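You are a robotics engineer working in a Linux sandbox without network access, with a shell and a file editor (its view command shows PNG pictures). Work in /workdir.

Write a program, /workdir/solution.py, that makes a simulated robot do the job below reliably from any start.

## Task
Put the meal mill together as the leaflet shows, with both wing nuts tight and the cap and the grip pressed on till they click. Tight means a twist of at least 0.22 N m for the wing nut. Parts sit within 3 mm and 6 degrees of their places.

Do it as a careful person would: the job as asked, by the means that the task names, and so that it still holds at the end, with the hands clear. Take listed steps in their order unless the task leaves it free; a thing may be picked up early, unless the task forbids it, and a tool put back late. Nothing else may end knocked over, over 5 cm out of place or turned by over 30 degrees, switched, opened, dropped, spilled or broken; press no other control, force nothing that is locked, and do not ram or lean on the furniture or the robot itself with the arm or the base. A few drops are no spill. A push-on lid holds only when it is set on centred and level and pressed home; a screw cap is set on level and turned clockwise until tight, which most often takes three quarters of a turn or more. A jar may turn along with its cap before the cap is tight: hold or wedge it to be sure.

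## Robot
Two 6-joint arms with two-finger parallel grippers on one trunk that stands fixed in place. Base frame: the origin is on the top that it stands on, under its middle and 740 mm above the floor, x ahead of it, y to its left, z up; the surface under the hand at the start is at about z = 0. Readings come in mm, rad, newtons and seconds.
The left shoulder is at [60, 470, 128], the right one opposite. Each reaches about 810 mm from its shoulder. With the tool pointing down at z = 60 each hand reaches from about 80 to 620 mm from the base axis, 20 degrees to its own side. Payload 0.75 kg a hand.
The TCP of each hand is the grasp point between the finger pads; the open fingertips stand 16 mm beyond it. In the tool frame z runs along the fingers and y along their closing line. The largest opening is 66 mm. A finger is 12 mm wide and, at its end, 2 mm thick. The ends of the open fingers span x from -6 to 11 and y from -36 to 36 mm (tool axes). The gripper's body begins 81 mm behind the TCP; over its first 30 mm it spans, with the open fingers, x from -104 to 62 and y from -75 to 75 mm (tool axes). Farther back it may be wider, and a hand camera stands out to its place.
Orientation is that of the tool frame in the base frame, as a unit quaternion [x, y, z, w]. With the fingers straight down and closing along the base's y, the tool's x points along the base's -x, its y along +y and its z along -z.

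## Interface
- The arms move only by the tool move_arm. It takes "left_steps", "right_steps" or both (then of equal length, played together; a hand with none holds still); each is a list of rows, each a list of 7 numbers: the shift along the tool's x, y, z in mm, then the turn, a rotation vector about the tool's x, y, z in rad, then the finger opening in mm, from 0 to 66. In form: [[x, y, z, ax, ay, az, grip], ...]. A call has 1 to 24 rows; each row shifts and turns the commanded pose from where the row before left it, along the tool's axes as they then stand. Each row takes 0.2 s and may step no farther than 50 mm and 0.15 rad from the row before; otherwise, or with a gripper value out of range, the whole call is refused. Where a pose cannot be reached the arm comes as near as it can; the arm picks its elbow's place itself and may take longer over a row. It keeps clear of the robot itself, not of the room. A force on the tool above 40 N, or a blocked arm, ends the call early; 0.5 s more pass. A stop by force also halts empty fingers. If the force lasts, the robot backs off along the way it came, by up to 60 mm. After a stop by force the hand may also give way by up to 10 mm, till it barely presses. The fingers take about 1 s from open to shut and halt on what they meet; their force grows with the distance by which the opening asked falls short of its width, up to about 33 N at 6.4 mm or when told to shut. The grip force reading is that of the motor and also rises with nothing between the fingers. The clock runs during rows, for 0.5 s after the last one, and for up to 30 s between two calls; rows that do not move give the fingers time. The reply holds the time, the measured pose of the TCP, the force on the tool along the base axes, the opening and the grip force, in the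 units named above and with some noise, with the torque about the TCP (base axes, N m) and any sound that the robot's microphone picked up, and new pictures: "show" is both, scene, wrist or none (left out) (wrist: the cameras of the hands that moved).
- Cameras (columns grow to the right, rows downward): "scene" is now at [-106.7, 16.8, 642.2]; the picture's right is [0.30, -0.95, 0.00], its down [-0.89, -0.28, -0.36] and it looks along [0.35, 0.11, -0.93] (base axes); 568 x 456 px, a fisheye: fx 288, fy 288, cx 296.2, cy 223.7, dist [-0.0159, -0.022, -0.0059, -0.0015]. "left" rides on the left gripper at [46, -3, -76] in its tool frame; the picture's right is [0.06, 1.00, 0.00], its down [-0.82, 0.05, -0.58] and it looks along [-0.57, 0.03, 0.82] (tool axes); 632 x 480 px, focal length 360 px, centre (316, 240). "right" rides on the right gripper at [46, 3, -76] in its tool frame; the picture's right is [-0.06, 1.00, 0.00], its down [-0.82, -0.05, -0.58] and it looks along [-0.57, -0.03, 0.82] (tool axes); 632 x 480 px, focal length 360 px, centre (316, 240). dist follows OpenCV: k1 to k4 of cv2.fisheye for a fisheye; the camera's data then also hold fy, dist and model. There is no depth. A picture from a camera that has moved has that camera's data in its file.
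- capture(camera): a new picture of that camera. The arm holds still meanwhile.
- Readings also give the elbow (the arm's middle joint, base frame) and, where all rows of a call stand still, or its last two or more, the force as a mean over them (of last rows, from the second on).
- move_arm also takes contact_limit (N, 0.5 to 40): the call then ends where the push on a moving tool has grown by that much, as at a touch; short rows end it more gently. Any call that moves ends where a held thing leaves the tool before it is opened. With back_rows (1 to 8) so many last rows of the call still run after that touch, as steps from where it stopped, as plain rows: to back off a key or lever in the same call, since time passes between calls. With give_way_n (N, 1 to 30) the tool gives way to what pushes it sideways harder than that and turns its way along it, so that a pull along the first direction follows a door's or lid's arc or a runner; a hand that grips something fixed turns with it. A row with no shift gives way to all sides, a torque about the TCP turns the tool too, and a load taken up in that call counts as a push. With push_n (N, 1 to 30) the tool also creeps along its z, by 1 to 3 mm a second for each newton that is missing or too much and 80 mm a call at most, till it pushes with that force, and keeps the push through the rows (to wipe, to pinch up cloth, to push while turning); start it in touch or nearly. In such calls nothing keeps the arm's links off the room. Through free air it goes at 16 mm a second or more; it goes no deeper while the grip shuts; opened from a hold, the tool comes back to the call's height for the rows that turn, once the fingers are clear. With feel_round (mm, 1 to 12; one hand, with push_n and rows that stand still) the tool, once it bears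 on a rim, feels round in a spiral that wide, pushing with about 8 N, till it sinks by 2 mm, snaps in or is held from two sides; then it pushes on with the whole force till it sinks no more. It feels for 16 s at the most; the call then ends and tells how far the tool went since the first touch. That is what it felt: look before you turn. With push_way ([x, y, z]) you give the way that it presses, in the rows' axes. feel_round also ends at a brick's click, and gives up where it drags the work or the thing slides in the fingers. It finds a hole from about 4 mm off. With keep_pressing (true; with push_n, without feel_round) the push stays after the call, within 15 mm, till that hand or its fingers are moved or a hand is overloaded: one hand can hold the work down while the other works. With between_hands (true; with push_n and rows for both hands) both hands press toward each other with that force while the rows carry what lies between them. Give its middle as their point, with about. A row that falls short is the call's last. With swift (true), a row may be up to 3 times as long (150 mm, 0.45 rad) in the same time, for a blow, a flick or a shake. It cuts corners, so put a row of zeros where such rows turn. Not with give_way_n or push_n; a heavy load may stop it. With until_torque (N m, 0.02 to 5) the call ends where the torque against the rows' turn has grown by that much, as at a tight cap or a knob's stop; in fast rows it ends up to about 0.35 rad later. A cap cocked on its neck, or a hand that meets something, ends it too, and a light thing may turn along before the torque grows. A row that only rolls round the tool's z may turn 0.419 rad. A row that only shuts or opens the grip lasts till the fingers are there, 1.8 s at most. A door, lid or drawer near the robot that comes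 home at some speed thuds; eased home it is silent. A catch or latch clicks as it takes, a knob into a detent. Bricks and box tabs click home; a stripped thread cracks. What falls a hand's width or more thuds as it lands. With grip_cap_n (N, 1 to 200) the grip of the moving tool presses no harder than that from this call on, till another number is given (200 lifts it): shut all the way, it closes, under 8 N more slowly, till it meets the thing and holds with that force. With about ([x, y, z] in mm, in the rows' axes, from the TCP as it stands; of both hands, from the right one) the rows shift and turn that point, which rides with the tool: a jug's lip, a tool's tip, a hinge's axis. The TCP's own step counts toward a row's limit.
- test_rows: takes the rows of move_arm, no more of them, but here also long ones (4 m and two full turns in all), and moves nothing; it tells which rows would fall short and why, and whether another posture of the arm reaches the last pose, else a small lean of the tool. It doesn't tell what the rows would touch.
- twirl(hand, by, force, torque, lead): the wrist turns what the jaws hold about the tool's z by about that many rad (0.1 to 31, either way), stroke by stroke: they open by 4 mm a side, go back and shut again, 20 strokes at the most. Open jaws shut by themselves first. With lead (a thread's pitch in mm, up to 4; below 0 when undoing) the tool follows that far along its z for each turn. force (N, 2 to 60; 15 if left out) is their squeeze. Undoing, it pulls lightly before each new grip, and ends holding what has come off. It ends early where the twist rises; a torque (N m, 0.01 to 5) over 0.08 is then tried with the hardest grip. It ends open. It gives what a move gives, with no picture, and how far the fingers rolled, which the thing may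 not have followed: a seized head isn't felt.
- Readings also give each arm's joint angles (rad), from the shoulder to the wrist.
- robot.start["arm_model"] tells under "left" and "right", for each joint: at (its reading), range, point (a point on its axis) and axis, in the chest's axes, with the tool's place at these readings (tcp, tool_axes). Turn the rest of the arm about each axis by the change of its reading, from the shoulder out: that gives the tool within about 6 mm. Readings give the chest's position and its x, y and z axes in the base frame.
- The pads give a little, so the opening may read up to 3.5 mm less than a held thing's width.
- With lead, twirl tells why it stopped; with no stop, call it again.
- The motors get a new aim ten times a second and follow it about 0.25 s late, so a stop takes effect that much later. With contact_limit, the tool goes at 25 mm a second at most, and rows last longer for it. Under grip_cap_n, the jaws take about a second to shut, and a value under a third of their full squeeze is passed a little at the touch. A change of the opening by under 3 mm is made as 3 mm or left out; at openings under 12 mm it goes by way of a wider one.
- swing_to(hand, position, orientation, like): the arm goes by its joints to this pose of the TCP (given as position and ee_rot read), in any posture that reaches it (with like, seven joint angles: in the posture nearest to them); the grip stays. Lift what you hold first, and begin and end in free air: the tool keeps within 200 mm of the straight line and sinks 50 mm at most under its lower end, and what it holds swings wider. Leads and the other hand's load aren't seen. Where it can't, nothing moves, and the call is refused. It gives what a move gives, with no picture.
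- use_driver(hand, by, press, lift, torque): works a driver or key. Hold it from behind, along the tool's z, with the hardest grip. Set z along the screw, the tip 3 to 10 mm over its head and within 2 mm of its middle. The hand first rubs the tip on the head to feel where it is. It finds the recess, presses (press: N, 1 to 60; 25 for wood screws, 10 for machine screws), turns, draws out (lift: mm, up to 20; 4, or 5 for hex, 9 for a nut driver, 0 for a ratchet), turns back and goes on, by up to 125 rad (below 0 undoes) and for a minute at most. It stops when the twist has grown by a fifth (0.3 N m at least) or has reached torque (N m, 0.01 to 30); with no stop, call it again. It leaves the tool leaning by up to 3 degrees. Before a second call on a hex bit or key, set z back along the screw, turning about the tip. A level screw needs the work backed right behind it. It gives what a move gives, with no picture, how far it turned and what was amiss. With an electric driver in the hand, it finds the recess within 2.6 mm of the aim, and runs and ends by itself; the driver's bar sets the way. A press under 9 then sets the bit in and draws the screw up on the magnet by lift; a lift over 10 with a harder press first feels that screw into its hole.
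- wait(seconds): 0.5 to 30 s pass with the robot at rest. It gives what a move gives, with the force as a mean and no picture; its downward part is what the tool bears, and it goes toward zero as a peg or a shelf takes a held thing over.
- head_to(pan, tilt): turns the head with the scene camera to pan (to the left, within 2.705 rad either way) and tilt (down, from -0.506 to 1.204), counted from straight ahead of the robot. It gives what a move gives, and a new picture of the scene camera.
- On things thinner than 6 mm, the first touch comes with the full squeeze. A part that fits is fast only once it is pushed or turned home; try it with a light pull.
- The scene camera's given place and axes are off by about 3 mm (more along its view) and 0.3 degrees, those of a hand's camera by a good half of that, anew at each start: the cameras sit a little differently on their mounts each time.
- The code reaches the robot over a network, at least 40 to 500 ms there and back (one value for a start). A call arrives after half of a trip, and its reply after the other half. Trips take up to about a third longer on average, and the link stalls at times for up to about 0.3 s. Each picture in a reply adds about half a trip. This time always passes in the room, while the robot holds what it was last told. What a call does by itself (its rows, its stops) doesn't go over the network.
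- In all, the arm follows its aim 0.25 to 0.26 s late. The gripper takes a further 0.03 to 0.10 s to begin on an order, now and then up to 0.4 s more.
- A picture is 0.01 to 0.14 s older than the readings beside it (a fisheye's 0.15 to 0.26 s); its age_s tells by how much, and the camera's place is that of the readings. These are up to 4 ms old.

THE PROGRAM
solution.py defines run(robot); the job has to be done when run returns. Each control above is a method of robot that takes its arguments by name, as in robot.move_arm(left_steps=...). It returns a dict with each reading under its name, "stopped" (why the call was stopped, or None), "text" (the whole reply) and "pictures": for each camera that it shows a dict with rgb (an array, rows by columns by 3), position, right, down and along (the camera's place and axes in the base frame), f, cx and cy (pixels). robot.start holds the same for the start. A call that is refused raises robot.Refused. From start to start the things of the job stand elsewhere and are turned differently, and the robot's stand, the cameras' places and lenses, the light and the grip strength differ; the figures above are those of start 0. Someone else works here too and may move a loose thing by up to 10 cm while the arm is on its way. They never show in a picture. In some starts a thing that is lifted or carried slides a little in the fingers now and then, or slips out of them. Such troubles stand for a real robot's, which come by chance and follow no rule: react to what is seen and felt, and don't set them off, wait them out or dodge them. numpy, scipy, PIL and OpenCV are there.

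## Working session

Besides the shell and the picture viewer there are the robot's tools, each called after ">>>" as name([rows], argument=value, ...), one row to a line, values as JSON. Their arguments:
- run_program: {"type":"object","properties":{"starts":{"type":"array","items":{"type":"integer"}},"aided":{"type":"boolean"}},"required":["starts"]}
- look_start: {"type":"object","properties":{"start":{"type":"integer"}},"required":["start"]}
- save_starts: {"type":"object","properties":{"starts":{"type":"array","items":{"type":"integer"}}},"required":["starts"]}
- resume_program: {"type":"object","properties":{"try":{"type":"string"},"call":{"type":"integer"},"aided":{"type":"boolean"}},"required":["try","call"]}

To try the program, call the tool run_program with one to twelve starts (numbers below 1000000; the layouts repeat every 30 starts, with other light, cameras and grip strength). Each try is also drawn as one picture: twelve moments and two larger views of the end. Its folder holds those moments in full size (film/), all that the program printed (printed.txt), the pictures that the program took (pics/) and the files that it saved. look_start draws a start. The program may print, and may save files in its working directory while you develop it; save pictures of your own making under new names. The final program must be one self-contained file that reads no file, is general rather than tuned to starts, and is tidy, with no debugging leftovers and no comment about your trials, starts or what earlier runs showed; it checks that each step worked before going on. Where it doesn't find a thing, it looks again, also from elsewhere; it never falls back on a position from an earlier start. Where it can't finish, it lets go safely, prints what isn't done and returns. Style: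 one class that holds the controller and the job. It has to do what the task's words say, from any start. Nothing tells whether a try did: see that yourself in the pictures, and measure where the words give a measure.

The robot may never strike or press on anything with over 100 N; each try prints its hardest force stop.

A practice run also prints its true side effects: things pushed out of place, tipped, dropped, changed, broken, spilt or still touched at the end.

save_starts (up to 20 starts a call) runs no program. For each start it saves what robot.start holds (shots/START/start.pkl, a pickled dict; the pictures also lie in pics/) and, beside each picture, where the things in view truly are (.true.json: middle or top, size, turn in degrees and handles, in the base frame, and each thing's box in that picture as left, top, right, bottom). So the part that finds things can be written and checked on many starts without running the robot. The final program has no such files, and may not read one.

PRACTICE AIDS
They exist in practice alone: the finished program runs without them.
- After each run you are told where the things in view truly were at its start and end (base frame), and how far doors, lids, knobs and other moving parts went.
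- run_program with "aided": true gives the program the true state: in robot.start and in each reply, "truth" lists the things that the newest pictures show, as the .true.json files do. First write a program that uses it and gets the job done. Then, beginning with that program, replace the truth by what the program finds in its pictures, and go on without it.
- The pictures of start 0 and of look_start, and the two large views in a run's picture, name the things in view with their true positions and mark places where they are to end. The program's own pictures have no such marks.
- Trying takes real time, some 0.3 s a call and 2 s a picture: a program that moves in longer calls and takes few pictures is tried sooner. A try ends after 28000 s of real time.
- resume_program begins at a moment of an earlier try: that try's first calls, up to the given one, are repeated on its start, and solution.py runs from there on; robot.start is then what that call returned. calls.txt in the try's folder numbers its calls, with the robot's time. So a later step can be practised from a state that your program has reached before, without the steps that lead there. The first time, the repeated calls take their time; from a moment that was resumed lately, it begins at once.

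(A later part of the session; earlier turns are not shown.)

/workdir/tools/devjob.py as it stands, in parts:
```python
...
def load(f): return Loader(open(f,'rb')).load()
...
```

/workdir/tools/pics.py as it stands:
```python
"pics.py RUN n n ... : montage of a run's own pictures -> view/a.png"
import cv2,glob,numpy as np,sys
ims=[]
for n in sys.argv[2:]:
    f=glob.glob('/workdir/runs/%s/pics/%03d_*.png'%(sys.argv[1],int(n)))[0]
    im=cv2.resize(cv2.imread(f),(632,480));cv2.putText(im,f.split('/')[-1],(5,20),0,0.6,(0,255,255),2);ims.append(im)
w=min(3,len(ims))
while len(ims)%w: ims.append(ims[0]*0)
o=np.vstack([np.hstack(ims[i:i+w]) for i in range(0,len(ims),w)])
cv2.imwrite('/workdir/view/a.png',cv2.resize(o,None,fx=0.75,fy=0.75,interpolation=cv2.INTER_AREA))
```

```bash
cd /workdir && sed -n 330,585p src/g_work.py
```

```text
        for attempt in range(4):
            if gate != step.gates[0] and not attempt:
                self.advance(step, move, gate + 3, 14)
            elif not self.aim_at(step, move, gate):
                break
            for wiggles in range(2):
                if wiggles:
                    self.wiggle(step, move, 1.5 + 0.5 * attempt)
                if self.advance(step, move, max(gate - 9, past - step.beyond), 5) and past < gate - 9:
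                    self.advance(step, move, past - step.beyond, 10)
                self.check_hold(hand)
                short = self.ahead(step, move) - past
                self.report('gate %d/%d short %.1f' % (gate, wiggles, short), load, self.before_seat(step, move, gate))
                if short < -5.5 or self.astray(step, move) > 6 or load.fit < 0.25:
                    break
                if short < (4 if past < gate - 9 else min(3, gate - 4 - past)):
                    self.lead_shaft()
                    return True
            back = max(8, gate + 6 - self.ahead(step, move))
            self.straight(hand, shift(*(-back * self.way_of(step))) @ self.pose_at(hand), 3, touching=True)
        return False

    def seat_error(self, step, move, thing, sides):
        """Finds a part that was let go on the mill. Returns how far it stands off its seat."""
        sigma, screens = (1, 1, 3, 0.02, 0.02, 0.1), self.seated_parts()
        thing.pose = self.before_seat(step, move, 0) @ step.rest
        views = self.sight(move.hand, middle_of(thing), thing, sides)
        best = thing.fit + 0.08, thing.fit, thing.pose
        for distance in range(0, int(step.gates[0]) + 8, 6) if thing.fit < 0.62 else ():
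            thing.pose = self.before_seat(step, move, distance) @ step.rest
            if thing.kind.order in (2, 4) and thing.name != 'bridge':
                best_turn(views, thing)
            refine(views, [thing], [loose(thing, sigma)], (9, 5, 3, 2), screens)
            best = max(best, (thing.fit, thing.fit, thing.pose), key=lambda trial: trial[0])
        _, thing.fit, thing.pose = best
        home = self.before_seat(step, move, 0) @ step.rest
        self.report('let go', thing, home)
        return max((home - thing.pose)[:3, 3] @ self.way_of(step), 25 * norm(np.cross(home[:3, 2], thing.pose[:3, 2])))

    def recover(self, thing):
        """Looks on the table for a part that was lost. Returns whether it is found."""
        self.forget(thing)
        for everywhere in (False, True, False, True):
            self.search(thing.name, everywhere)
            for other in self.all_named(thing.name):
                if not (other.seated or other.sure):
                    self.inspect(other)
            if thing.name not in self.missing() and all(other.sure for other in self.all_named(thing.name)):
                return True
        return False

    def insert(self, step, move):
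        """Brings the load to its seat and lets go of it there. Returns whether it sits there."""
        hand, arm = move.hand, self.arms[move.hand]
        thing, first = arm.load, step.gates[0]
        entry = shift(z=30 * step.way[0]) @ self.tool_for(step, move, step.entry)
        if not (self.has_room(step, move) and self.travel(hand, self.joints_for(hand, entry))):
            return False
        self.straight(hand, self.tool_for(step, move, step.entry))
        arm.later = [self.tool_for(step, move, distance) @ shift(z=-back)
                     for distance, back in ((step.entry, 0), (first, 0), (0, 0), (0, move.grip.run_up - 15))]
        if step.entry > first + 40:
            self.sight(hand, middle_of(thing), sides=1)
            self.report('entry', thing, self.before_seat(step, move, step.entry))
        self.straight(hand, self.tool_for(step, move, first + 11), 5)
        for _ in range(3):
            gates = [gate for gate in step.gates if gate < self.ahead(step, move) + 3] or step.gates[-1:]
            try:
                if not (all(self.pass_gate(step, move, gate) for gate in gates) or step.click and self.clicked):
                    break
                if step.click:
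                    self.push_home(hand, middle_of(thing), self.way_of(step), step.click + 6)
            except InterruptedError as slip:
                print(slip)
            self.release(hand, move.grip)
            for sides in (1, 2):
                error = self.seat_error(step, move, thing, sides)
                if thing.fit > 0.55:
                    break
            home = error < max(2.2, move.drop - 1) + step.click
            if step.click and self.clicked:
                thing.fit, home = 1.0, True
            if thing.fit < 0.45 and self.recover(thing):
                return False
            if thing.fit < 0.45:
                if thing.fit < 0.25 or not home:
                    raise RuntimeError(f'the {thing.name} is lost')
                thing.pose = self.before_seat(step, move, 0) @ step.rest
                self.things.append(thing)
            if home:
                thing.seated = True
                return True
            self.open_to(hand, move.grip.width + 12)
            if not self.grasp(thing, hand, move.grip):
                return False
        self.straight(hand, self.tool_for(step, move, step.entry), 5, touching=True)
        self.straight(hand, entry)
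        return False

    # --------------------------------------------------------------------- fastening

    def stand_over(self, thing, base, spot, opening, tip=0.0):
        """Brings the fingertips, as upright as can be, over a part on the mill and to a spot in the frame of base.

        The point of the fingertips that is meant lies at x = tip. Returns the hand that stands there, or None.
        """
        point = placed(base.pose, spot)
        for lean, hand in product(range(0, 41, 2), sorted(SIDE, key=lambda hand: norm(SHOULDER[hand] - point))):
            axes = pointing(np.arctan2(*(point - SHOULDER[hand])[1::-1]), radians(lean)) @ shift(-tip, 0, -16)
            poses = shift(*point) @ shift(z=np.array([0, 32])) @ axes
            if joint_room(self.joints_for(hand, poses)).min() > 0.04:
                break
        else:
            return None
        self.park(OTHER[hand])
        self.arms[hand].order = FULL_OPENING
        if not self.travel(hand, self.joints_for(hand, poses[1])):
            return None
        self.arms[hand].later = [pose @ rz(roll) for pose in poses for roll in np.linspace(-2.8, 2.8, 9)]
        self.sight(hand, point, thing)
        self.open_to(hand, opening)
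        goal = shift(*placed(base.pose, spot)) @ axes
        miss = self.settle(hand, goal, tolerance=0.8)
        self.report('over lean %d miss %.1f' % (lean, miss), Record(pose=self.pose_at(hand)), goal)
        if miss > 2.5:
            self.stand_back(hand)
            return None
        return hand

    def stand_back(self, hand):
        self.straight(hand, shift(z=32) @ self.pose_at(hand))
        self.open_to(hand, FULL_OPENING)

    def rolled(self, hand):
        """The angle of the last joint, clockwise from above."""
        return SIDE[hand] * self.arms[hand].joints[5]

    def roll(self, hand, angle, pace=0.14, ease=0.0, **options):
        """Turns the last joint to an angle. Returns whether it got there.

        The other joints are meanwhile taken back towards their stance, by the share ease.
        """
        arm = self.arms[hand]
        first = backward(hand, arm.aim)
        change = np.append(ease * (arm.stance - arm.joints)[:5].clip(-0.02, 0.02), SIDE[hand] * angle - first[5])
        path = np.linspace(first, first + change, int(abs(change).max() / pace) + 2)[1:]
        return self.send(hand, forward(hand, path), **options)

    def twist(self, hand):
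        """The torque with which the work resists a clockwise turn."""
        return -np.dot(self.reply[hand + '_moment'], forward(hand, self.arms[hand].joints)[:3, 2])

    def find_wings(self, hand, nut):
        """Finds how a nut under the hand is turned. Returns the roll at which the fingers fit between its wings."""
        seen = Record(**vars(nut))
        locate([self.look(hand)], seen, nut.pose @ rz(np.arange(0, pi, 0.15)), 3, (1, 1, 1.5, 0.01, 0.01, 0.1),
               level=False)
        self.report('wings', seen, nut.pose)
        if seen.fit > 0.35:
            self.note_turn(nut, pi / 2 - (heading_of(inv(nut.pose) @ seen.pose) + pi / 2) % pi)
        x, y = (inv(self.pose_at(hand)) @ nut.pose)[:2, 1]
        return (self.rolled(hand) + np.arctan2(y, x) + ROLL_RANGE) % pi - ROLL_RANGE

    def note_turn(self, nut, turn):
        """Notes that a nut has gone on down its thread by this angle."""
        nut.pose, nut.turned = nut.pose @ rz(-turn), nut.turned + turn
        nut.pose[2, 3] = max(BRIDGE_TOP, nut.pose[2, 3] - THREAD_PITCH * turn / (2 * pi))

    def stroke(self, hand, last):
        """Rolls the hand on to an angle, in small steps where the twist rises. Returns the twists felt in those."""
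        twists = []
        for _ in range(3):
            if self.roll(hand, last, 0.07, until_torque=0.16):
                break
            for angle in np.arange(self.rolled(hand), last + 0.1, 0.025)[:24]:
                self.roll(hand, angle)
                twists.append(self.twist(hand))
                if is_tight(twists):
                    return twists
        return twists

    def screw(self, nut, most):
        """Runs a wing nut down its post, with the fingers as a fork between its wings.

        Returns whether it is tight, or has been turned by the angle most.
        """
        side = np.sign(placed(inv(self.mill.pose), nut.pose[:3, 3])[1])
        hand = self.stand_over(nut, self.mill, (0, side * POST, BRIDGE_TOP + 6.5), 50)
        if not hand:
            return False
        arm, twists = self.arms[hand], []
        arm.stance = arm.goal
        for _ in range(20):
            first = self.find_wings(hand, nut)
            self.roll(hand, first, ease=0.7)
            self.open_to(hand, 22)
            if arm.opening < 25:
                twists += self.stroke(hand, min(ROLL_RANGE - 0.1, first + FORK_PLAY + most - nut.turned + 0.2))
                self.note_turn(nut, max(0.0, self.rolled(hand) - first - FORK_PLAY))
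                self.report('stroke %.2f..%.2f twist %.2f %s turns %.2f' % (first, self.rolled(hand), self.twist(hand), np.round(twists, 2), nut.turned / 2 / pi), Record(pose=self.pose_at(hand)), self.pose_at(hand, np.append(arm.stance[:5], arm.joints[5])))
                self.roll(hand, self.rolled(hand) - 0.3)
            self.open_to(hand, 50)
            self.peek(hand, nut)
            if is_tight(twists) or nut.turned > most:
                break
        self.stand_back(hand)
        views = self.sight(hand, middle_of(nut), nut, 1)
        locate(views, nut, nut.pose @ rz(np.arange(0, pi, 0.15)), 4, (0.5, 0.5, 3, 0.02, 0.02, 0.1), level=False)
        self.report('nut %.1f over its bottom' % (nut.pose[2, 3] - BRIDGE_TOP), nut, nut.pose)
        return (is_tight(twists) or nut.turned > most) and nut.pose[2, 3] < BRIDGE_TOP + 3.5

    def fasten(self, nut):
        """Screws a wing nut on. The first stays a little loose till the second is tight, to keep the bridge level."""
        nut.turned = 0.0
        others = [other for other in self.all_named(nut.name) if other.seated and other is not nut]
        if not others:
            self.screw(nut, SNUG_TURN)
        elif not all(any(self.screw(each, np.inf) for _ in range(3)) for each in (nut, *others)):
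            raise RuntimeError('a wing nut does not get tight')

    def push_home(self, hand, point, way, travel):
        """Pushes along way with a point of the hand, harder step by step, till there is a click.

        The joints are aimed off by as much as they give under each force, so that the push is a
        straight one. It ends where the hand has gone farther than travel.
        """
        arm, start = self.arms[hand], self.pose_at(hand)
        force = felt = depth = 0.0
        while not self.clicked and force < 60 and depth < travel:
            force += 3.0 if felt < 35 else 12.0
            joints = self.joints_for(hand, shift(*(depth * way)) @ start)
            give = bending(hand, joints + arm.offsets, point + depth * way, force * way)
            if np.isnan(give).any():
                break
            friction = JOINT_FRICTION * (give / 0.01).clip(-1, 1)
            moved = self.send(hand, [forward(hand, joints + arm.lag + give + friction)])
            felt, depth = -np.dot(self.reply[hand + '_wrist_force'], way), (self.pose_at(hand) - start)[:3, 3] @ way
            self.report('push %.0f %s' % (force, np.round(self.reply[hand + '_wrist_force'])), Record(pose=self.pose_at(hand)), start)
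            if not moved or norm(np.cross((self.pose_at(hand) - start)[:3, 3], way)) > 7:
                break
        arm.way = np.zeros(6)
        self.follow(hand, [arm.joints] * 2, touching=True)

    def press(self, step, thing):
        """Pushes on the top of a part with the closed fingers. Returns whether it has clicked."""
        top = thing.kind.mesh.corners[:, 2].max()
        hand = self.stand_over(thing, thing, (0, 0, top + 3), 0, 7.5)
        if hand:
            way = self.way_of(step)
            self.straight(hand, shift(*(4 * way)) @ self.pose_at(hand), 2, touching=True, onward=True)
            self.push_home(hand, placed(thing.pose, (0, 0, top)), way, step.click + 6)
            self.stand_back(hand)
            self.seat_error(step, Record(hand=hand, goal=np.eye(4)), thing, 1)
            self.peek(hand, thing)
        return self.clicked
```

```bash
cd /workdir && sed -n 655,780p src/g_work.py; grep -n "STAGES" -B0 -A32 src/b_parts.py | sed -n 1,70p
```

```text
    def handle(self, thing, step=None, depth=0):
        """Makes one move with a part, or with one that is in its way.

        Returns whether the part has come to its seat or, without a stage, to a free spot.
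        """
        move = self.plan(thing, step)
        if move is None:
            blocker = self.blocker(thing, step) if depth < 2 else None
            if blocker is not None and self.inspect(blocker):
                self.handle(blocker, None, depth + 1)
            elif blocker is None and thing.kind.radius < 45:
                self.shove(thing)
            return False
        arm = self.arms[move.hand]
        arm.move = move
        try:
            if self.pick(thing, move):
                if self.insert(step, move) if move.final else self.set_down(move, move.goal):
                    return move.final or not step
                if arm.load is not None:
                    self.put_away(move)
            self.failures.append((move.hand, id(move.grip)))
        except InterruptedError as slip:
            print(slip)
            self.stand_back(move.hand)
            self.recover(thing)
        return False

    def make_room(self):
        """Moves the parts that are in the way to free spots."""
        for _ in range(10):
            misplaced = self.misplaced()
            if not misplaced:
                break
            thing = misplaced[self.random.integers(len(misplaced))]
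            if self.inspect(thing):
                self.handle(thing)
            elif thing.name in self.missing():
                self.search(thing.name, False)

    def fit_part(self, step):
        """Does one stage of the leaflet, or raises a RuntimeError."""
        self.clicked = False
        for _ in range(16):
            if self.jolted and self.is_seated('pan'):
                self.check_pan()
            thing = self.fetch(step)
            if self.handle(thing, step):
                break
        else:
            raise RuntimeError(f'the {step.name} does not go into its place')
        if step.name == 'wing nut':
            self.fasten(thing)
        if step.click and not (self.clicked or any(self.press(step, thing) for _ in range(3))):
            raise RuntimeError(f'the {step.name} does not click')

    def prepare(self):
        """Calibrates the arms and finds all things."""
        if not self.find_mill():
            raise RuntimeError('the mill is not in sight')
        for hand in SIDE:
            self.park(hand)
        self.find_clutter()
        self.find(self.survey(self.calibrate()), ['block', 'board', *self.missing()])
        if self.missing():
            self.search(None, True)

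    def clear_hands(self):
        """Puts down what a hand still holds, and takes both arms away from the mill."""
        for hand, arm in self.arms.items():
            with suppress(RuntimeError, InterruptedError, self.robot.Refused):
                if arm.load is not None:
                    self.put_away(arm.move)
                self.park(hand)

    def run(self):
        """Does the job, or as much of it as can be done in order."""
        to_do = list(STAGES)
        try:
            self.prepare()
            self.make_room()
            while to_do:
                self.fit_part(to_do[0])
                del to_do[0]
            self.square_crank()
            print('The meal mill is put together.')
        except Exception as trouble:
            left = ', '.join(step.name for step in to_do) or 'setting the crank straight'
            print(f'Stopped: {trouble}. Not done: {left}.')
        if self.mill:
            self.clear_hands()


def run(robot):
    Assembler(robot).run()
```

```bash
cd /workdir && cat > /tmp/lst.py <<'E'
import glob,json,sys,os,re
run=sys.argv[1];a,b=int(sys.argv[2]),int(sys.argv[3])
fs=sorted(glob.glob(f'/workdir/runs/{run}/pics/*.json'),key=lambda f:int(os.path.basename(f).split('_')[0]))
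for f in fs:
    n=int(os.path.basename(f).split('_')[0])
    if a<=n<=b:
        j=json.load(open(f))
        print(os.path.basename(f)[:-5],[round(x) for x in j['position']],[round(x,1) for x in j['along']],{k:v for k,v in j.items() if k in('clock','time')})
E
python /tmp/lst.py 040_start163 0 5; ls runs/040_start163/pics/*.png | wc -l; ls runs/040_start163/pics/*.png | xargs -n1 basename | cut -d_ -f1 | sort -n | tr '\n' ' '
```

```text
000_left [264, 166, 384] [0.6, 0.0, -0.8] {}
000_scene [-108, 20, 642] [0.3, 0.1, -0.9] {}
000_right [236, -57, 382] [0.6, -0.0, -0.8] {}
001_scene [-97, 0, 648] [0.5, 0.0, -0.9] {}
002_scene [-97, 0, 648] [0.5, 0.0, -0.9] {}
300
000 000 000 001 002 010 013 016 018 021 023 026 028 032 035 041 043 046 048 051 053 056 060 062 068 070 074 077 079 083 087 089 092 095 101 103 109 118 122 132 134 139 144 150 167 170 175 177 183 188 192 196 199 205 207 210 220 223 225 231 234 239 245 249 257 259 263 269 274 276 278 284 290 296 311 314 316 322 326 331 336 342 344 347 354 360 372 375 377 380 383 390 395 399 403 409 412 415 418 420 425 430 434 436 439 442 449 457 460 462 466 470 474 479 484 487 489 499 506 508 510 512 524 532 535 537 540 542 545 549 554 559 565 567 569 579 585 587 589 591 601 612 615 617 622 627 629 633 640 646 649 651 660 662 671 678 684 687 690 691 693 696 701 704 708 713 717 719 723 726 728 731 737 743 749 752 754 757 760 766 771 776 779 781 787 790 796 800 809 818 828 837 846 855 865 874 883 893 902 911 914 917 922 927 933 936 939 944 947 949 953 958 966 975 985 994 1003 1012 1022 1031 1040 1049 1059 1068 1101 1110 1121 1133 1138 1142 1155 1159 1161 1165 1170 1177 1180 1182 1188 1190 1192 1197 1199 1201 1206 1213 1217 1219 1221 1223 1233 1237 1240 1243 1247 1249 1254 1259 1264 1266 1269 1275 1277 1280 1287 1293 1299 1302 1304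 1309 1311 1315 1320 1325 1327 1330 1338 1345 1348 1351 1353 1357 1360 1363 1365 1368 1370 1372 1374 1379 1384 1389 1391 1393 1401 1409 1411 1412 1414 1416 
```

```bash
cd /workdir && python /tmp/lst.py 040_start163 440 700; grep -n "STAGES = " -A26 src/*.py | cut -c1-170
```

```text
442_right [132, -35, 346] [0.8, 0.4, -0.5] {}
449_left [253, 101, 263] [0.6, 0.2, -0.7] {}
457_left [254, 100, 222] [0.6, 0.2, -0.7] {}
460_left [243, 116, 256] [0.6, 0.2, -0.7] {}
462_right [377, -125, 313] [-0.1, 0.7, -0.7] {}
466_left [130, 230, 202] [0.2, 0.1, -1.0] {}
470_left [254, 411, 176] [-0.4, -0.6, -0.7] {}
474_left [128, 269, 136] [0.5, -0.1, -0.8] {}
479_left [126, 269, 136] [0.5, -0.1, -0.8] {}
484_left [301, 145, 322] [0.6, 0.0, -0.8] {}
487_right [181, 64, 224] [0.9, 0.5, -0.1] {}
489_right [178, 0, 238] [0.7, 0.7, -0.1] {}
499_left [299, 147, 309] [0.6, -0.0, -0.8] {}
506_left [299, 146, 272] [0.6, 0.0, -0.8] {}
508_left [298, 147, 318] [0.6, 0.0, -0.8] {}
510_right [180, 63, 234] [0.9, 0.5, -0.1] {}
512_right [179, 64, 234] [0.9, 0.5, -0.1] {}
524_left [298, 147, 295] [0.6, 0.0, -0.8] {}
532_left [298, 146, 269] [0.6, 0.0, -0.8] {}
535_left [298, 148, 308] [0.6, 0.0, -0.8] {}
537_right [144, 45, 207] [0.9, 0.5, -0.1] {}
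540_right [260, -318, 191] [0.2, 0.1, -1.0] {}
542_right [378, -448, 171] [-0.3, 0.6, -0.7] {}
545_left [137, 336, 249] [0.1, 0.2, -1.0] {}
549_left [337, 435, 169] [-0.7, -0.2, -0.6] {}
554_left [211, 388, 138] [-0.1, -0.0, -1.0] {}
559_left [188, 386, 147] [-0.1, -0.0, -1.0] {}
565_left [320, -7, 320] [0.1, 0.0, -1.0] {}
567_right [420, -160, 225] [-0.5, 0.9, -0.2] {}
569_right [458, -133, 230] [-0.7, 0.7, -0.2] {}
579_left [320, -2, 315] [0.1, 0.0, -1.0] {}
585_left [320, -2, 302] [0.1, 0.0, -1.0] {}
587_left [319, -1, 326] [0.1, 0.0, -1.0] {}
589_right [458, -131, 227] [-0.7, 0.7, -0.2] {}
591_right [421, -160, 232] [-0.5, 0.9, -0.2] {}
601_left [320, -1, 290] [0.1, 0.0, -1.0] {}
612_left [320, -2, 277] [0.1, 0.0, -1.0] {}
615_left [295, 1, 305] [0.1, 0.0, -1.0] {}
617_right [420, -162, 203] [-0.5, 0.9, -0.2] {}
622_left [264, 69, 165] [-0.2, 0.0, -1.0] {}
627_right [571, -198, 250] [-0.2, 0.1, -1.0] {}
629_right [419, -316, 182] [0.4, 0.6, -0.7] {}
633_right [492, -125, 136] [0.1, -0.1, -1.0] {}
640_right [504, -144, 135] [0.1, -0.1, -1.0] {}
646_right [342, 51, 351] [-0.0, 0.1, -1.0] {}
649_left [202, 148, 398] [0.6, -0.3, -0.7] {}
651_left [186, 161, 276] [0.9, -0.5, -0.2] {}
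660_right [340, 49, 334] [-0.0, 0.1, -1.0] {}
662_right [340, 48, 354] [-0.0, 0.1, -1.0] {}
671_right [342, 47, 338] [-0.0, 0.1, -1.0] {}
678_right [341, 46, 294] [-0.0, 0.1, -1.0] {}
684_right [341, 47, 289] [-0.0, 0.1, -1.0] {}
687_right [339, 11, 334] [-0.0, 0.1, -1.0] {}
690_left [187, 158, 220] [0.9, -0.5, -0.2] {}
691_right [339, 10, 334] [-0.0, 0.1, -1.0] {}
693_left [188, 159, 218] [0.9, -0.5, -0.1] {}
696_left [440, 248, 373] [-0.4, -0.6, -0.7] {}
src/d_job.py:33:STAGES = [
src/d_job.py-34-    stage('pan', 'mill', shift(-18.5, 0, 8.5) @ rz(-pi / 2), (89,), 104, (1.0, 0, 0), 0, nose=(0, 45, 34), beyond=6),
src/d_job.py-35-    stage('shaft', 'mill', shift(z=52), (22,), 57, nose=(0, 0, 38)),
src/d_job.py-36-    stage('cone burr', 'shaft', shift(z=28), (168, 138, 68), drop=20, slew=0.2),
src/d_job.py-37-    stage('worm', 'shaft', shift(z=62), (134, 104, 34), drop=12, slew=0.2),
src/d_job.py-38-    stage('ring burr', 'mill', shift(z=80) @ rz(pi / 2), (15,), 195, drop=6, slew=0.06),
src/d_job.py-39-    stage('hopper', 'mill', shift(z=99), (50, 10), 176, nose=(0, 0, 66), slew=0.02),
src/d_job.py-40-    stage('spacer', 'mill', shift(0, POST, 164.7), (43.5,)),
src/d_job.py-41-    stage('spacer', 'mill', shift(0, -POST, 164.7), (43.5,)),
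src/d_job.py-42-    stage('bridge', 'mill', shift(z=184.7), (63.5, 23.5), slew=0.02),
src/d_job.py-43-    stage('bush', 'shaft', shift(z=132.7), (63.5, 33.5, 10)),
src/d_job.py-44-    stage('wing nut', 'mill', shift(0, POST, 202.5), (5.5,), 30, drop=0.5, order=ROUND, beyond=2.5),
src/d_job.py-45-    stage('wing nut', 'mill', shift(0, -POST, 202.5), (5.5,), 30, drop=0.5, order=ROUND, beyond=2.5),
src/d_job.py-46-    stage('setting ring', 'shaft', shift(z=154.7), (41.5, 11.5)),
src/d_job.py-47-    stage('crank', 'shaft', shift(z=168.7), (27.5, 14.5), order=4, slew=0.14, rest=DROOP),
src/d_job.py-48-    stage('grip', 'crank', shift(CRANK_ARM, 0, 14), (31,), drop=0, click=5),
src/d_job.py-49-    stage('cap', 'shaft', shift(z=184), (12,), drop=0, click=4),
src/d_job.py-50-]
src/d_job.py-51-CRANK_STAGE = STAGES[-3]
src/d_job.py-52-
src/d_job.py-53-
src/d_job.py-54-def is_tight(twists):
src/d_job.py-55-    """Whether the twists read in small steps, in N m, show a tight nut. Some 0.1 N m is the wrist's friction."""
src/d_job.py-56-    return max(twists, default=0) > 0.5 or sum(twist > 0.38 for twist in twists) > 16
src/d_job.py-57-
src/d_job.py-58-
src/d_job.py-59-class Assembler:
```

```bash
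cd /workdir && python tools/pics.py 040_start163 499 506 508 510 512 524 532 535 537 && cp view/a.png view/b.png && python tools/pics.py 040_start163 579 585 587 589 591 601 612 615 617
```

```text
(no output)
```

View /workdir/view/b.png

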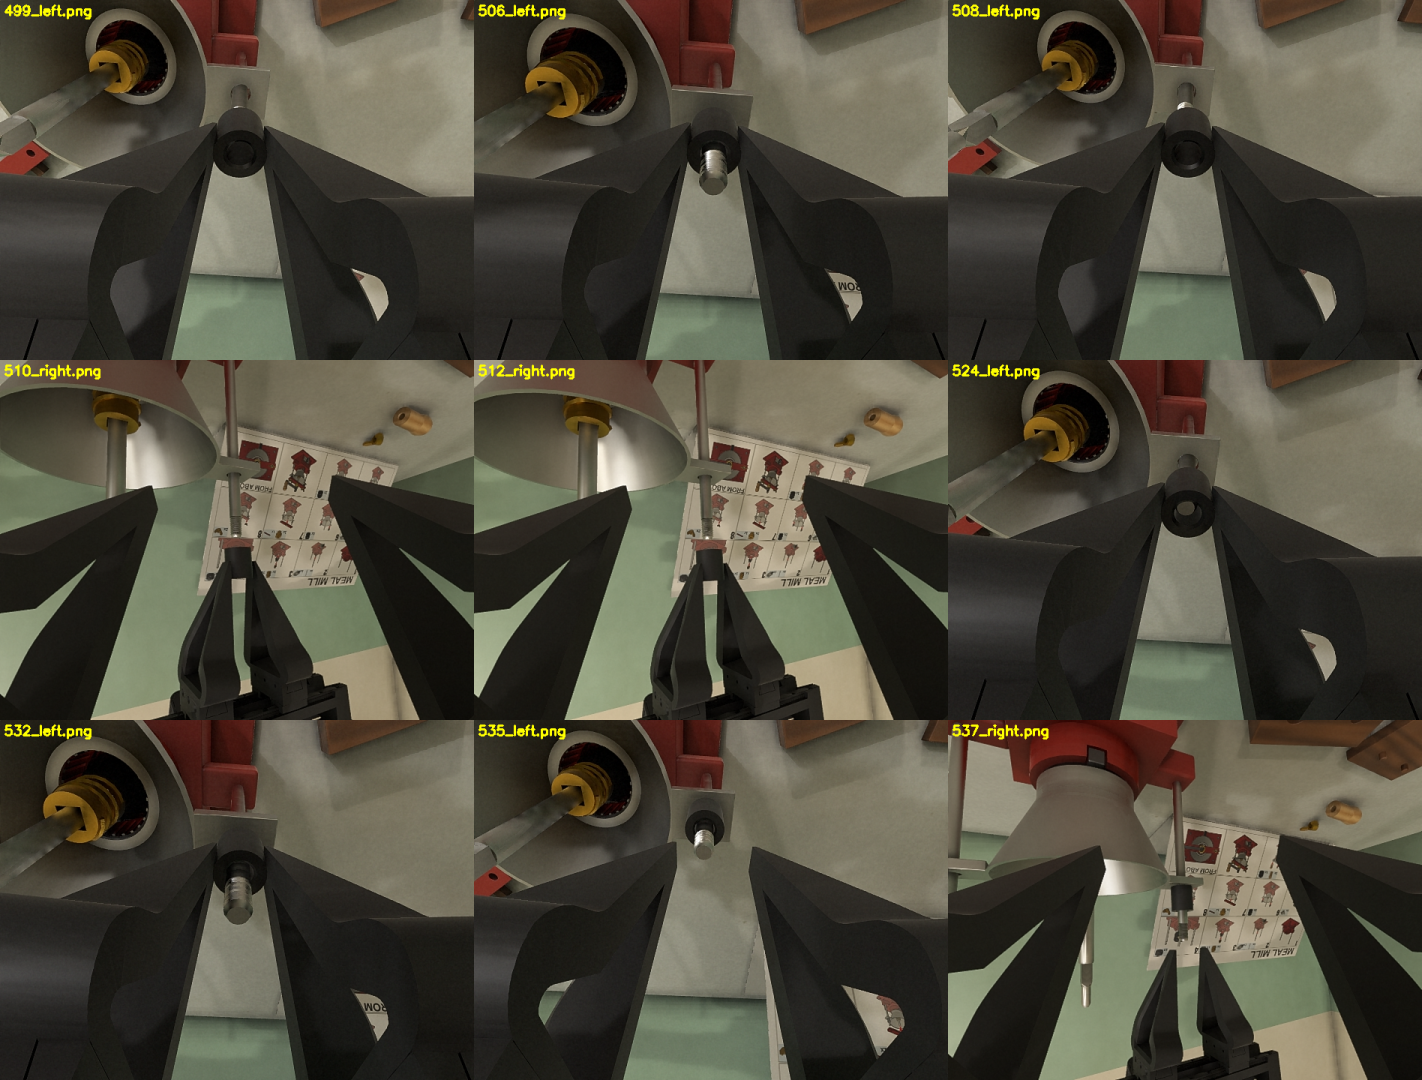

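View /workdir/view/a.png

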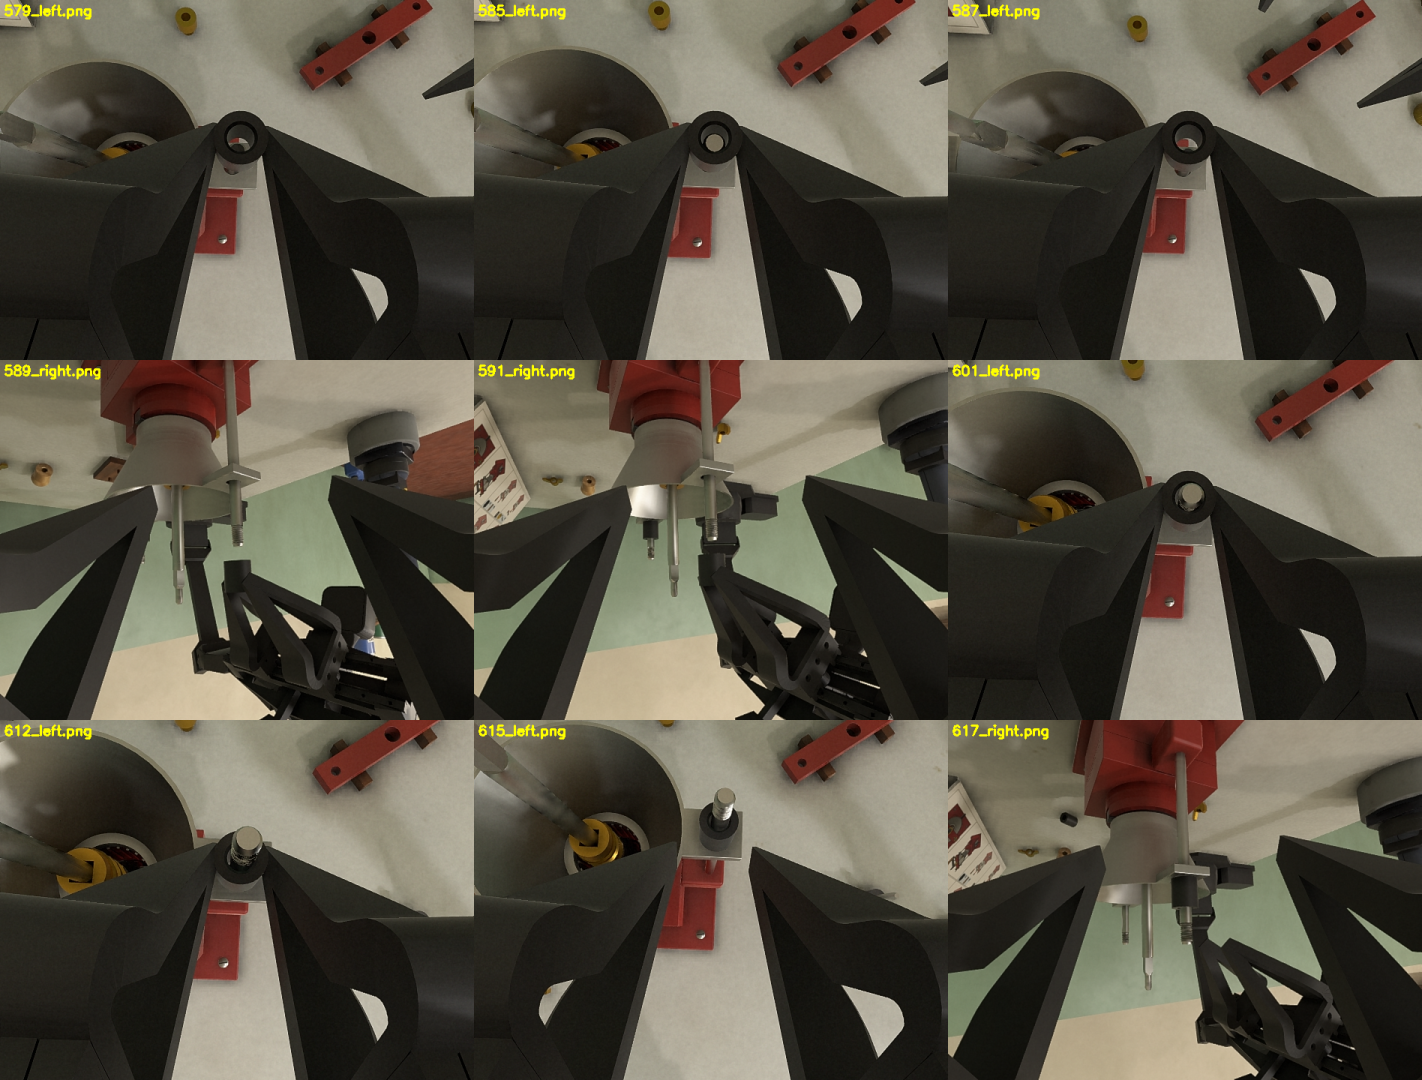

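```bash
cd /workdir && sed -n 555,600p runs/040_start163/calls.txt | tr '\n' ';'; echo; ls runs/040_start163/film; python - <<'E'
import cv2,numpy as np
a=cv2.imread('/workdir/runs/040_start163/pics/591_right.png');b=cv2.imread('/workdir/runs/040_start163/pics/617_right.png')
o=np.hstack([cv2.resize(x[0:330,80:420],None,fx=2,fy=2,interpolation=cv2.INTER_CUBIC) for x in (a,b)])
cv2.imwrite('/workdir/view/a.png',o)
E
cat runs/040_start163/pics/617_right.json
```

```text
555 1236.4 s move_arm;556 1237.9 s move_arm;557 1239.3 s move_arm;558 1240.8 s move_arm;559 1241.0 s capture;560 1242.5 s move_arm;561 1244.2 s move_arm;562 1244.3 s capture;563 1246.0 s move_arm;564 1246.2 s capture;565 1254.9 s move_arm;566 1255.7 s swing_to;567 1259.5 s move_arm;568 1259.6 s capture;569 1267.3 s move_arm;570 1271.2 s move_arm;571 1276.8 s move_arm;572 1277.9 s move_arm;573 1278.1 s capture;574 1282.8 s move_arm;575 1282.9 s capture;576 1287.4 s move_arm;577 1292.2 s move_arm;578 1293.8 s move_arm;579 1293.9 s capture;580 1295.6 s move_arm;581 1296.8 s move_arm;582 1298.9 s move_arm;583 1301.0 s move_arm;584 1302.5 s move_arm;585 1304.3 s move_arm;586 1304.5 s capture;587 1310.7 s move_arm;588 1316.2 s move_arm;589 1318.2 s move_arm;590 1319.3 s move_arm;591 1320.4 s move_arm;592 1320.6 s capture;593 1326.2 s move_arm;594 1326.4 s capture;595 1330.8 s move_arm;596 1330.9 s capture;597 1338.0 s move_arm;598 1340.2 s move_arm;599 1342.3 s move_arm;600 1344.4 s move_arm;
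00_0s.png
01_39s.png
02_138s.png
03_254s.png
04_499s.png
05_770s.png
06_1069s.png
07_1326s.png
08_1822s.png
09_2250s.png
10_2918s.png
11_3207s.png
{"position": [419.6, -161.9, 203.0], "right": [-0.8858, -0.4618, 0.0443], "down": [-0.0376, 0.1665, 0.9853], "along": [-0.4625, 0.8712, -0.1648], "f": 360.4, "cx": 316.0, "cy": 240.0, "age_s": 0.048}
```

View /workdir/view/a.png

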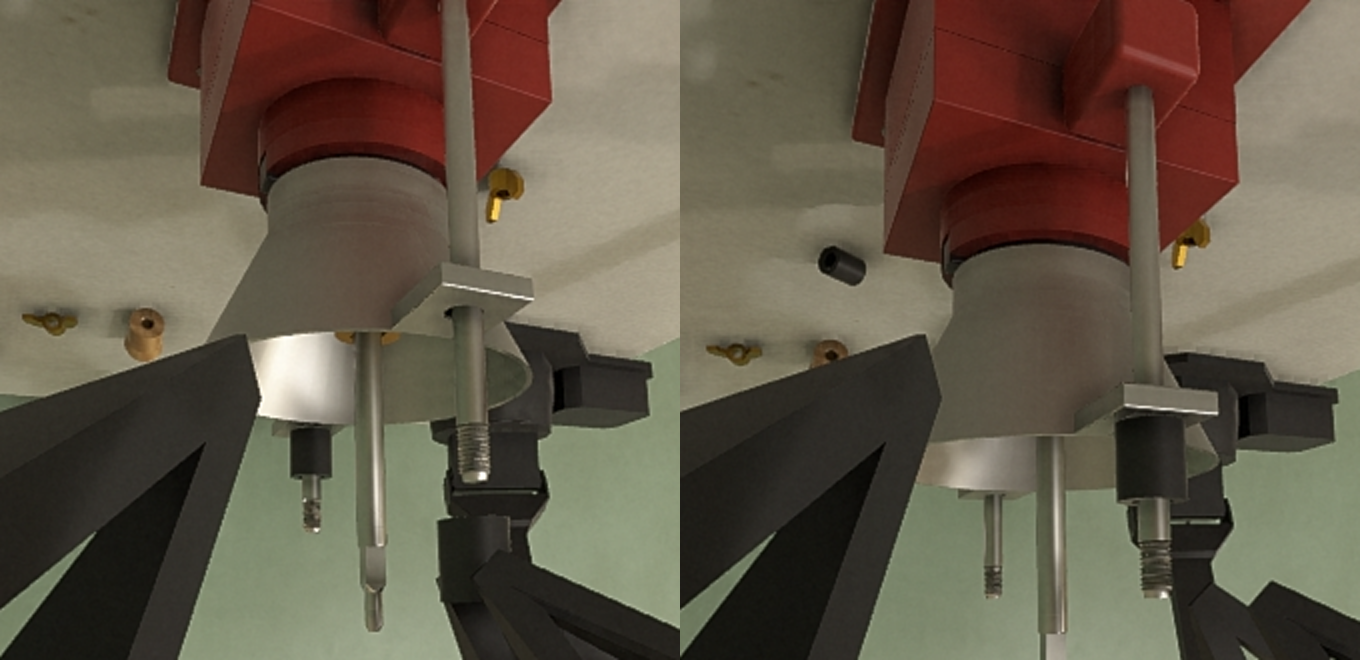

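```bash
cd /workdir && sed -n 600,640p runs/040_start163/calls.txt | tr '\n' ';'; echo; sed -n 1,32p src/d_job.py; sed -n 59,110p src/d_job.py; grep -n "drop" src/*.py | cut -c1-190
```

```text
600 1344.4 s move_arm;601 1346.5 s move_arm;602 1347.5 s move_arm;603 1348.7 s move_arm;604 1349.8 s move_arm;605 1349.9 s capture;606 1352.8 s move_arm;607 1353.0 s capture;608 1357.5 s move_arm;609 1359.8 s move_arm;610 1361.9 s move_arm;611 1364.0 s move_arm;612 1366.0 s move_arm;613 1367.3 s move_arm;614 1368.3 s move_arm;615 1369.4 s move_arm;616 1369.6 s capture;617 1372.1 s move_arm;618 1374.0 s move_arm;619 1375.4 s move_arm;620 1376.5 s move_arm;621 1377.8 s move_arm;622 1379.3 s move_arm;623 1379.4 s capture;624 1385.5 s move_arm;625 1386.8 s move_arm;626 1387.8 s move_arm;627 1389.1 s move_arm;628 1390.6 s move_arm;629 1391.0 s capture;630 1393.3 s move_arm;631 1395.2 s move_arm;632 1395.3 s capture;633 1397.2 s move_arm;634 1397.4 s capture;635 1402.1 s capture;636 1403.5 s move_arm;637 1403.7 s capture;638 1409.4 s move_arm;639 1411.5 s move_arm;640 1411.7 s capture;


# --------------------------------------------------------------------------- the job

DOWN = np.array([0.0, 0.0, -1.0])
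ROOM_HIGH = np.array([395.0, 740.0, 2000.0])
WORK_AREA = np.array(list(product(range(-320, 321, 40), range(-500, 501, 40), [10])), float)
SHELVES = {'mill': (74, 84, 8.0), 'block': (35, 55, 26.0), 'board': (50, 50, 12.0), 'rest': (28, 51, 12.0)}
KEEP_OUT_RADIUS, KEEP_OUT_TOP = 120.0, 93.0
SLACK = 1.0
BRIDGE_TOP = 194.7
THREAD_PITCH = 1.25
SNUG_TURN = 5.75 * 2 * pi
FORK_PLAY = 0.73
ROLL_RANGE = 2.8
DROOP = shift(12) @ ry(radians(6.5)) @ shift(-12)


def stage(name, base, seat, gates, entry=None, way=DOWN, drop=2.0, order=None, nose=(0, 0, 0), click=0.0, slew=0.0,
          beyond=0.0, rest=np.eye(4)):
    """One part's place in the frame of its base, and the way in.

    Gates are the distances before the seat at which its nose has to find a close fit, and
    entry is where it is still clear of everything. Where it sticks, it is turned to and fro
    by slew. It may be let go drop mm before the seat, or is led against a stop by aiming
    beyond it, or has to be pressed for its last click mm. Once let go, it moves by rest.
    """
    return Record(name=name, base=base, seat=seat, gates=gates, entry=entry or gates[0] + 24, way=np.array(way),
                  drop=drop, order=order or KINDS[name].order, nose=nose, click=click, slew=slew, beyond=beyond,
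                  rest=rest)


class Assembler:
    """Controls both arms and does the job."""

    def __init__(self, robot):
        self.robot = robot
        self.random = np.random.default_rng(0)
        self.things = []
        self.sightings = []
        self.misses = []
        self.failures = []
        self.doubts = Counter()
        self.clicked = False
        self.jolted = False
        self.table_colour = {}
        self.mill = None
        self.floor = 215.0
        self.arms = {}
        for hand in SIDE:
            read = reading_pose(robot.start, hand)
            lens = inv(read) @ camera_pose(robot.start['pictures'][hand])
            self.arms[hand] = Record(
                given_lens=lens, lens=lens, base=np.eye(4), offsets=np.zeros(6), mount=np.eye(4), trim=np.eye(4),
                aim=read, trust=0, joints=backward(hand, read), goal=None, stance=None, later=[],
                way=np.zeros(6), lag=np.zeros(6), borne=np.zeros(6), view=None, move=None,
                order=FULL_OPENING, opening=robot.start[hand + '_opening'], load=None, held=None, width=0.0,
                rest=backward(hand, shift(250, -450 * SIDE[hand], 330) @ pointing(0.3 * SIDE[hand], 0)))

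    # ------------------------------------------------------------------------ moving

    def pose_at(self, hand, joints=None):
        """The true pose of the tool at these joint readings, or at the present ones."""
        arm = self.arms[hand]
        joints = arm.joints if joints is None else joints
        return arm.base @ forward(hand, joints + arm.offsets) @ arm.mount @ arm.trim

    def joints_for(self, hand, pose):
        arm = self.arms[hand]
        return backward(hand, inv(arm.base) @ pose @ inv(arm.mount @ arm.trim)) - arm.offsets

    def listen(self, reply):
        heard = reply.get('heard') or ''
        self.clicked |= 'click' in heard or 'snap' in heard
        self.jolted |= 'thud' in heard
        return reply

    def note(self, reply):
        """Takes in the readings of a reply."""
        self.reply = self.listen(reply)
        for hand, arm in self.arms.items():
            joints = backward(hand, reading_pose(reply, hand))
            arm.joints = np.where(np.isnan(joints), arm.joints, joints)
            arm.opening = reply[hand + '_opening']
src/d_job.py:19:def stage(name, base, seat, gates, entry=None, way=DOWN, drop=2.0, order=None, nose=(0, 0, 0), click=0.0, slew=0.0,
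src/d_job.py:25:    by slew. It may be let go drop mm before the seat, or is led against a stop by aiming
src/d_job.py:29:                  drop=drop, order=order or KINDS[name].order, nose=nose, click=click, slew=slew, beyond=beyond,
src/d_job.py:36:    stage('cone burr', 'shaft', shift(z=28), (168, 138, 68), drop=20, slew=0.2),
src/d_job.py:37:    stage('worm', 'shaft', shift(z=62), (134, 104, 34), drop=12, slew=0.2),
src/d_job.py:38:    stage('ring burr', 'mill', shift(z=80) @ rz(pi / 2), (15,), 195, drop=6, slew=0.06),
src/d_job.py:44:    stage('wing nut', 'mill', shift(0, POST, 202.5), (5.5,), 30, drop=0.5, order=ROUND, beyond=2.5),
src/d_job.py:45:    stage('wing nut', 'mill', shift(0, -POST, 202.5), (5.5,), 30, drop=0.5, order=ROUND, beyond=2.5),
src/d_job.py:48:    stage('grip', 'crank', shift(CRANK_ARM, 0, 14), (31,), drop=0, click=5),
src/d_job.py:49:    stage('cap', 'shaft', shift(z=184), (12,), drop=0, click=4),
src/f_plan.py:72:        for drop in np.linspace(0, step.drop, int(step.drop / 4) + 2):
src/f_plan.py:73:            pose = shift(*(-drop * way)) @ seat
src/f_plan.py:78:                best = min(best, (2.5 / least + drop / 15, drop))
src/f_plan.py:109:            drops = np.zeros(costs.shape)
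src/f_plan.py:139:                    extra, drops[at] = self.seat_cost(hands[h], step, seats[k], grips[g], points)
src/f_plan.py:147:                              else places[end[0]] @ turns[end[-1]], drop=drops[end] if final else 0.0)
src/g_work.py:297:        tools = [self.tool_for(step, move, distance) for distance in (step.entry, step.gates[0], move.drop)]
src/g_work.py:329:        past = move.drop + step.click if last else gate - 9
src/g_work.py:409:            home = error < max(2.2, move.drop - 1) + step.click
```

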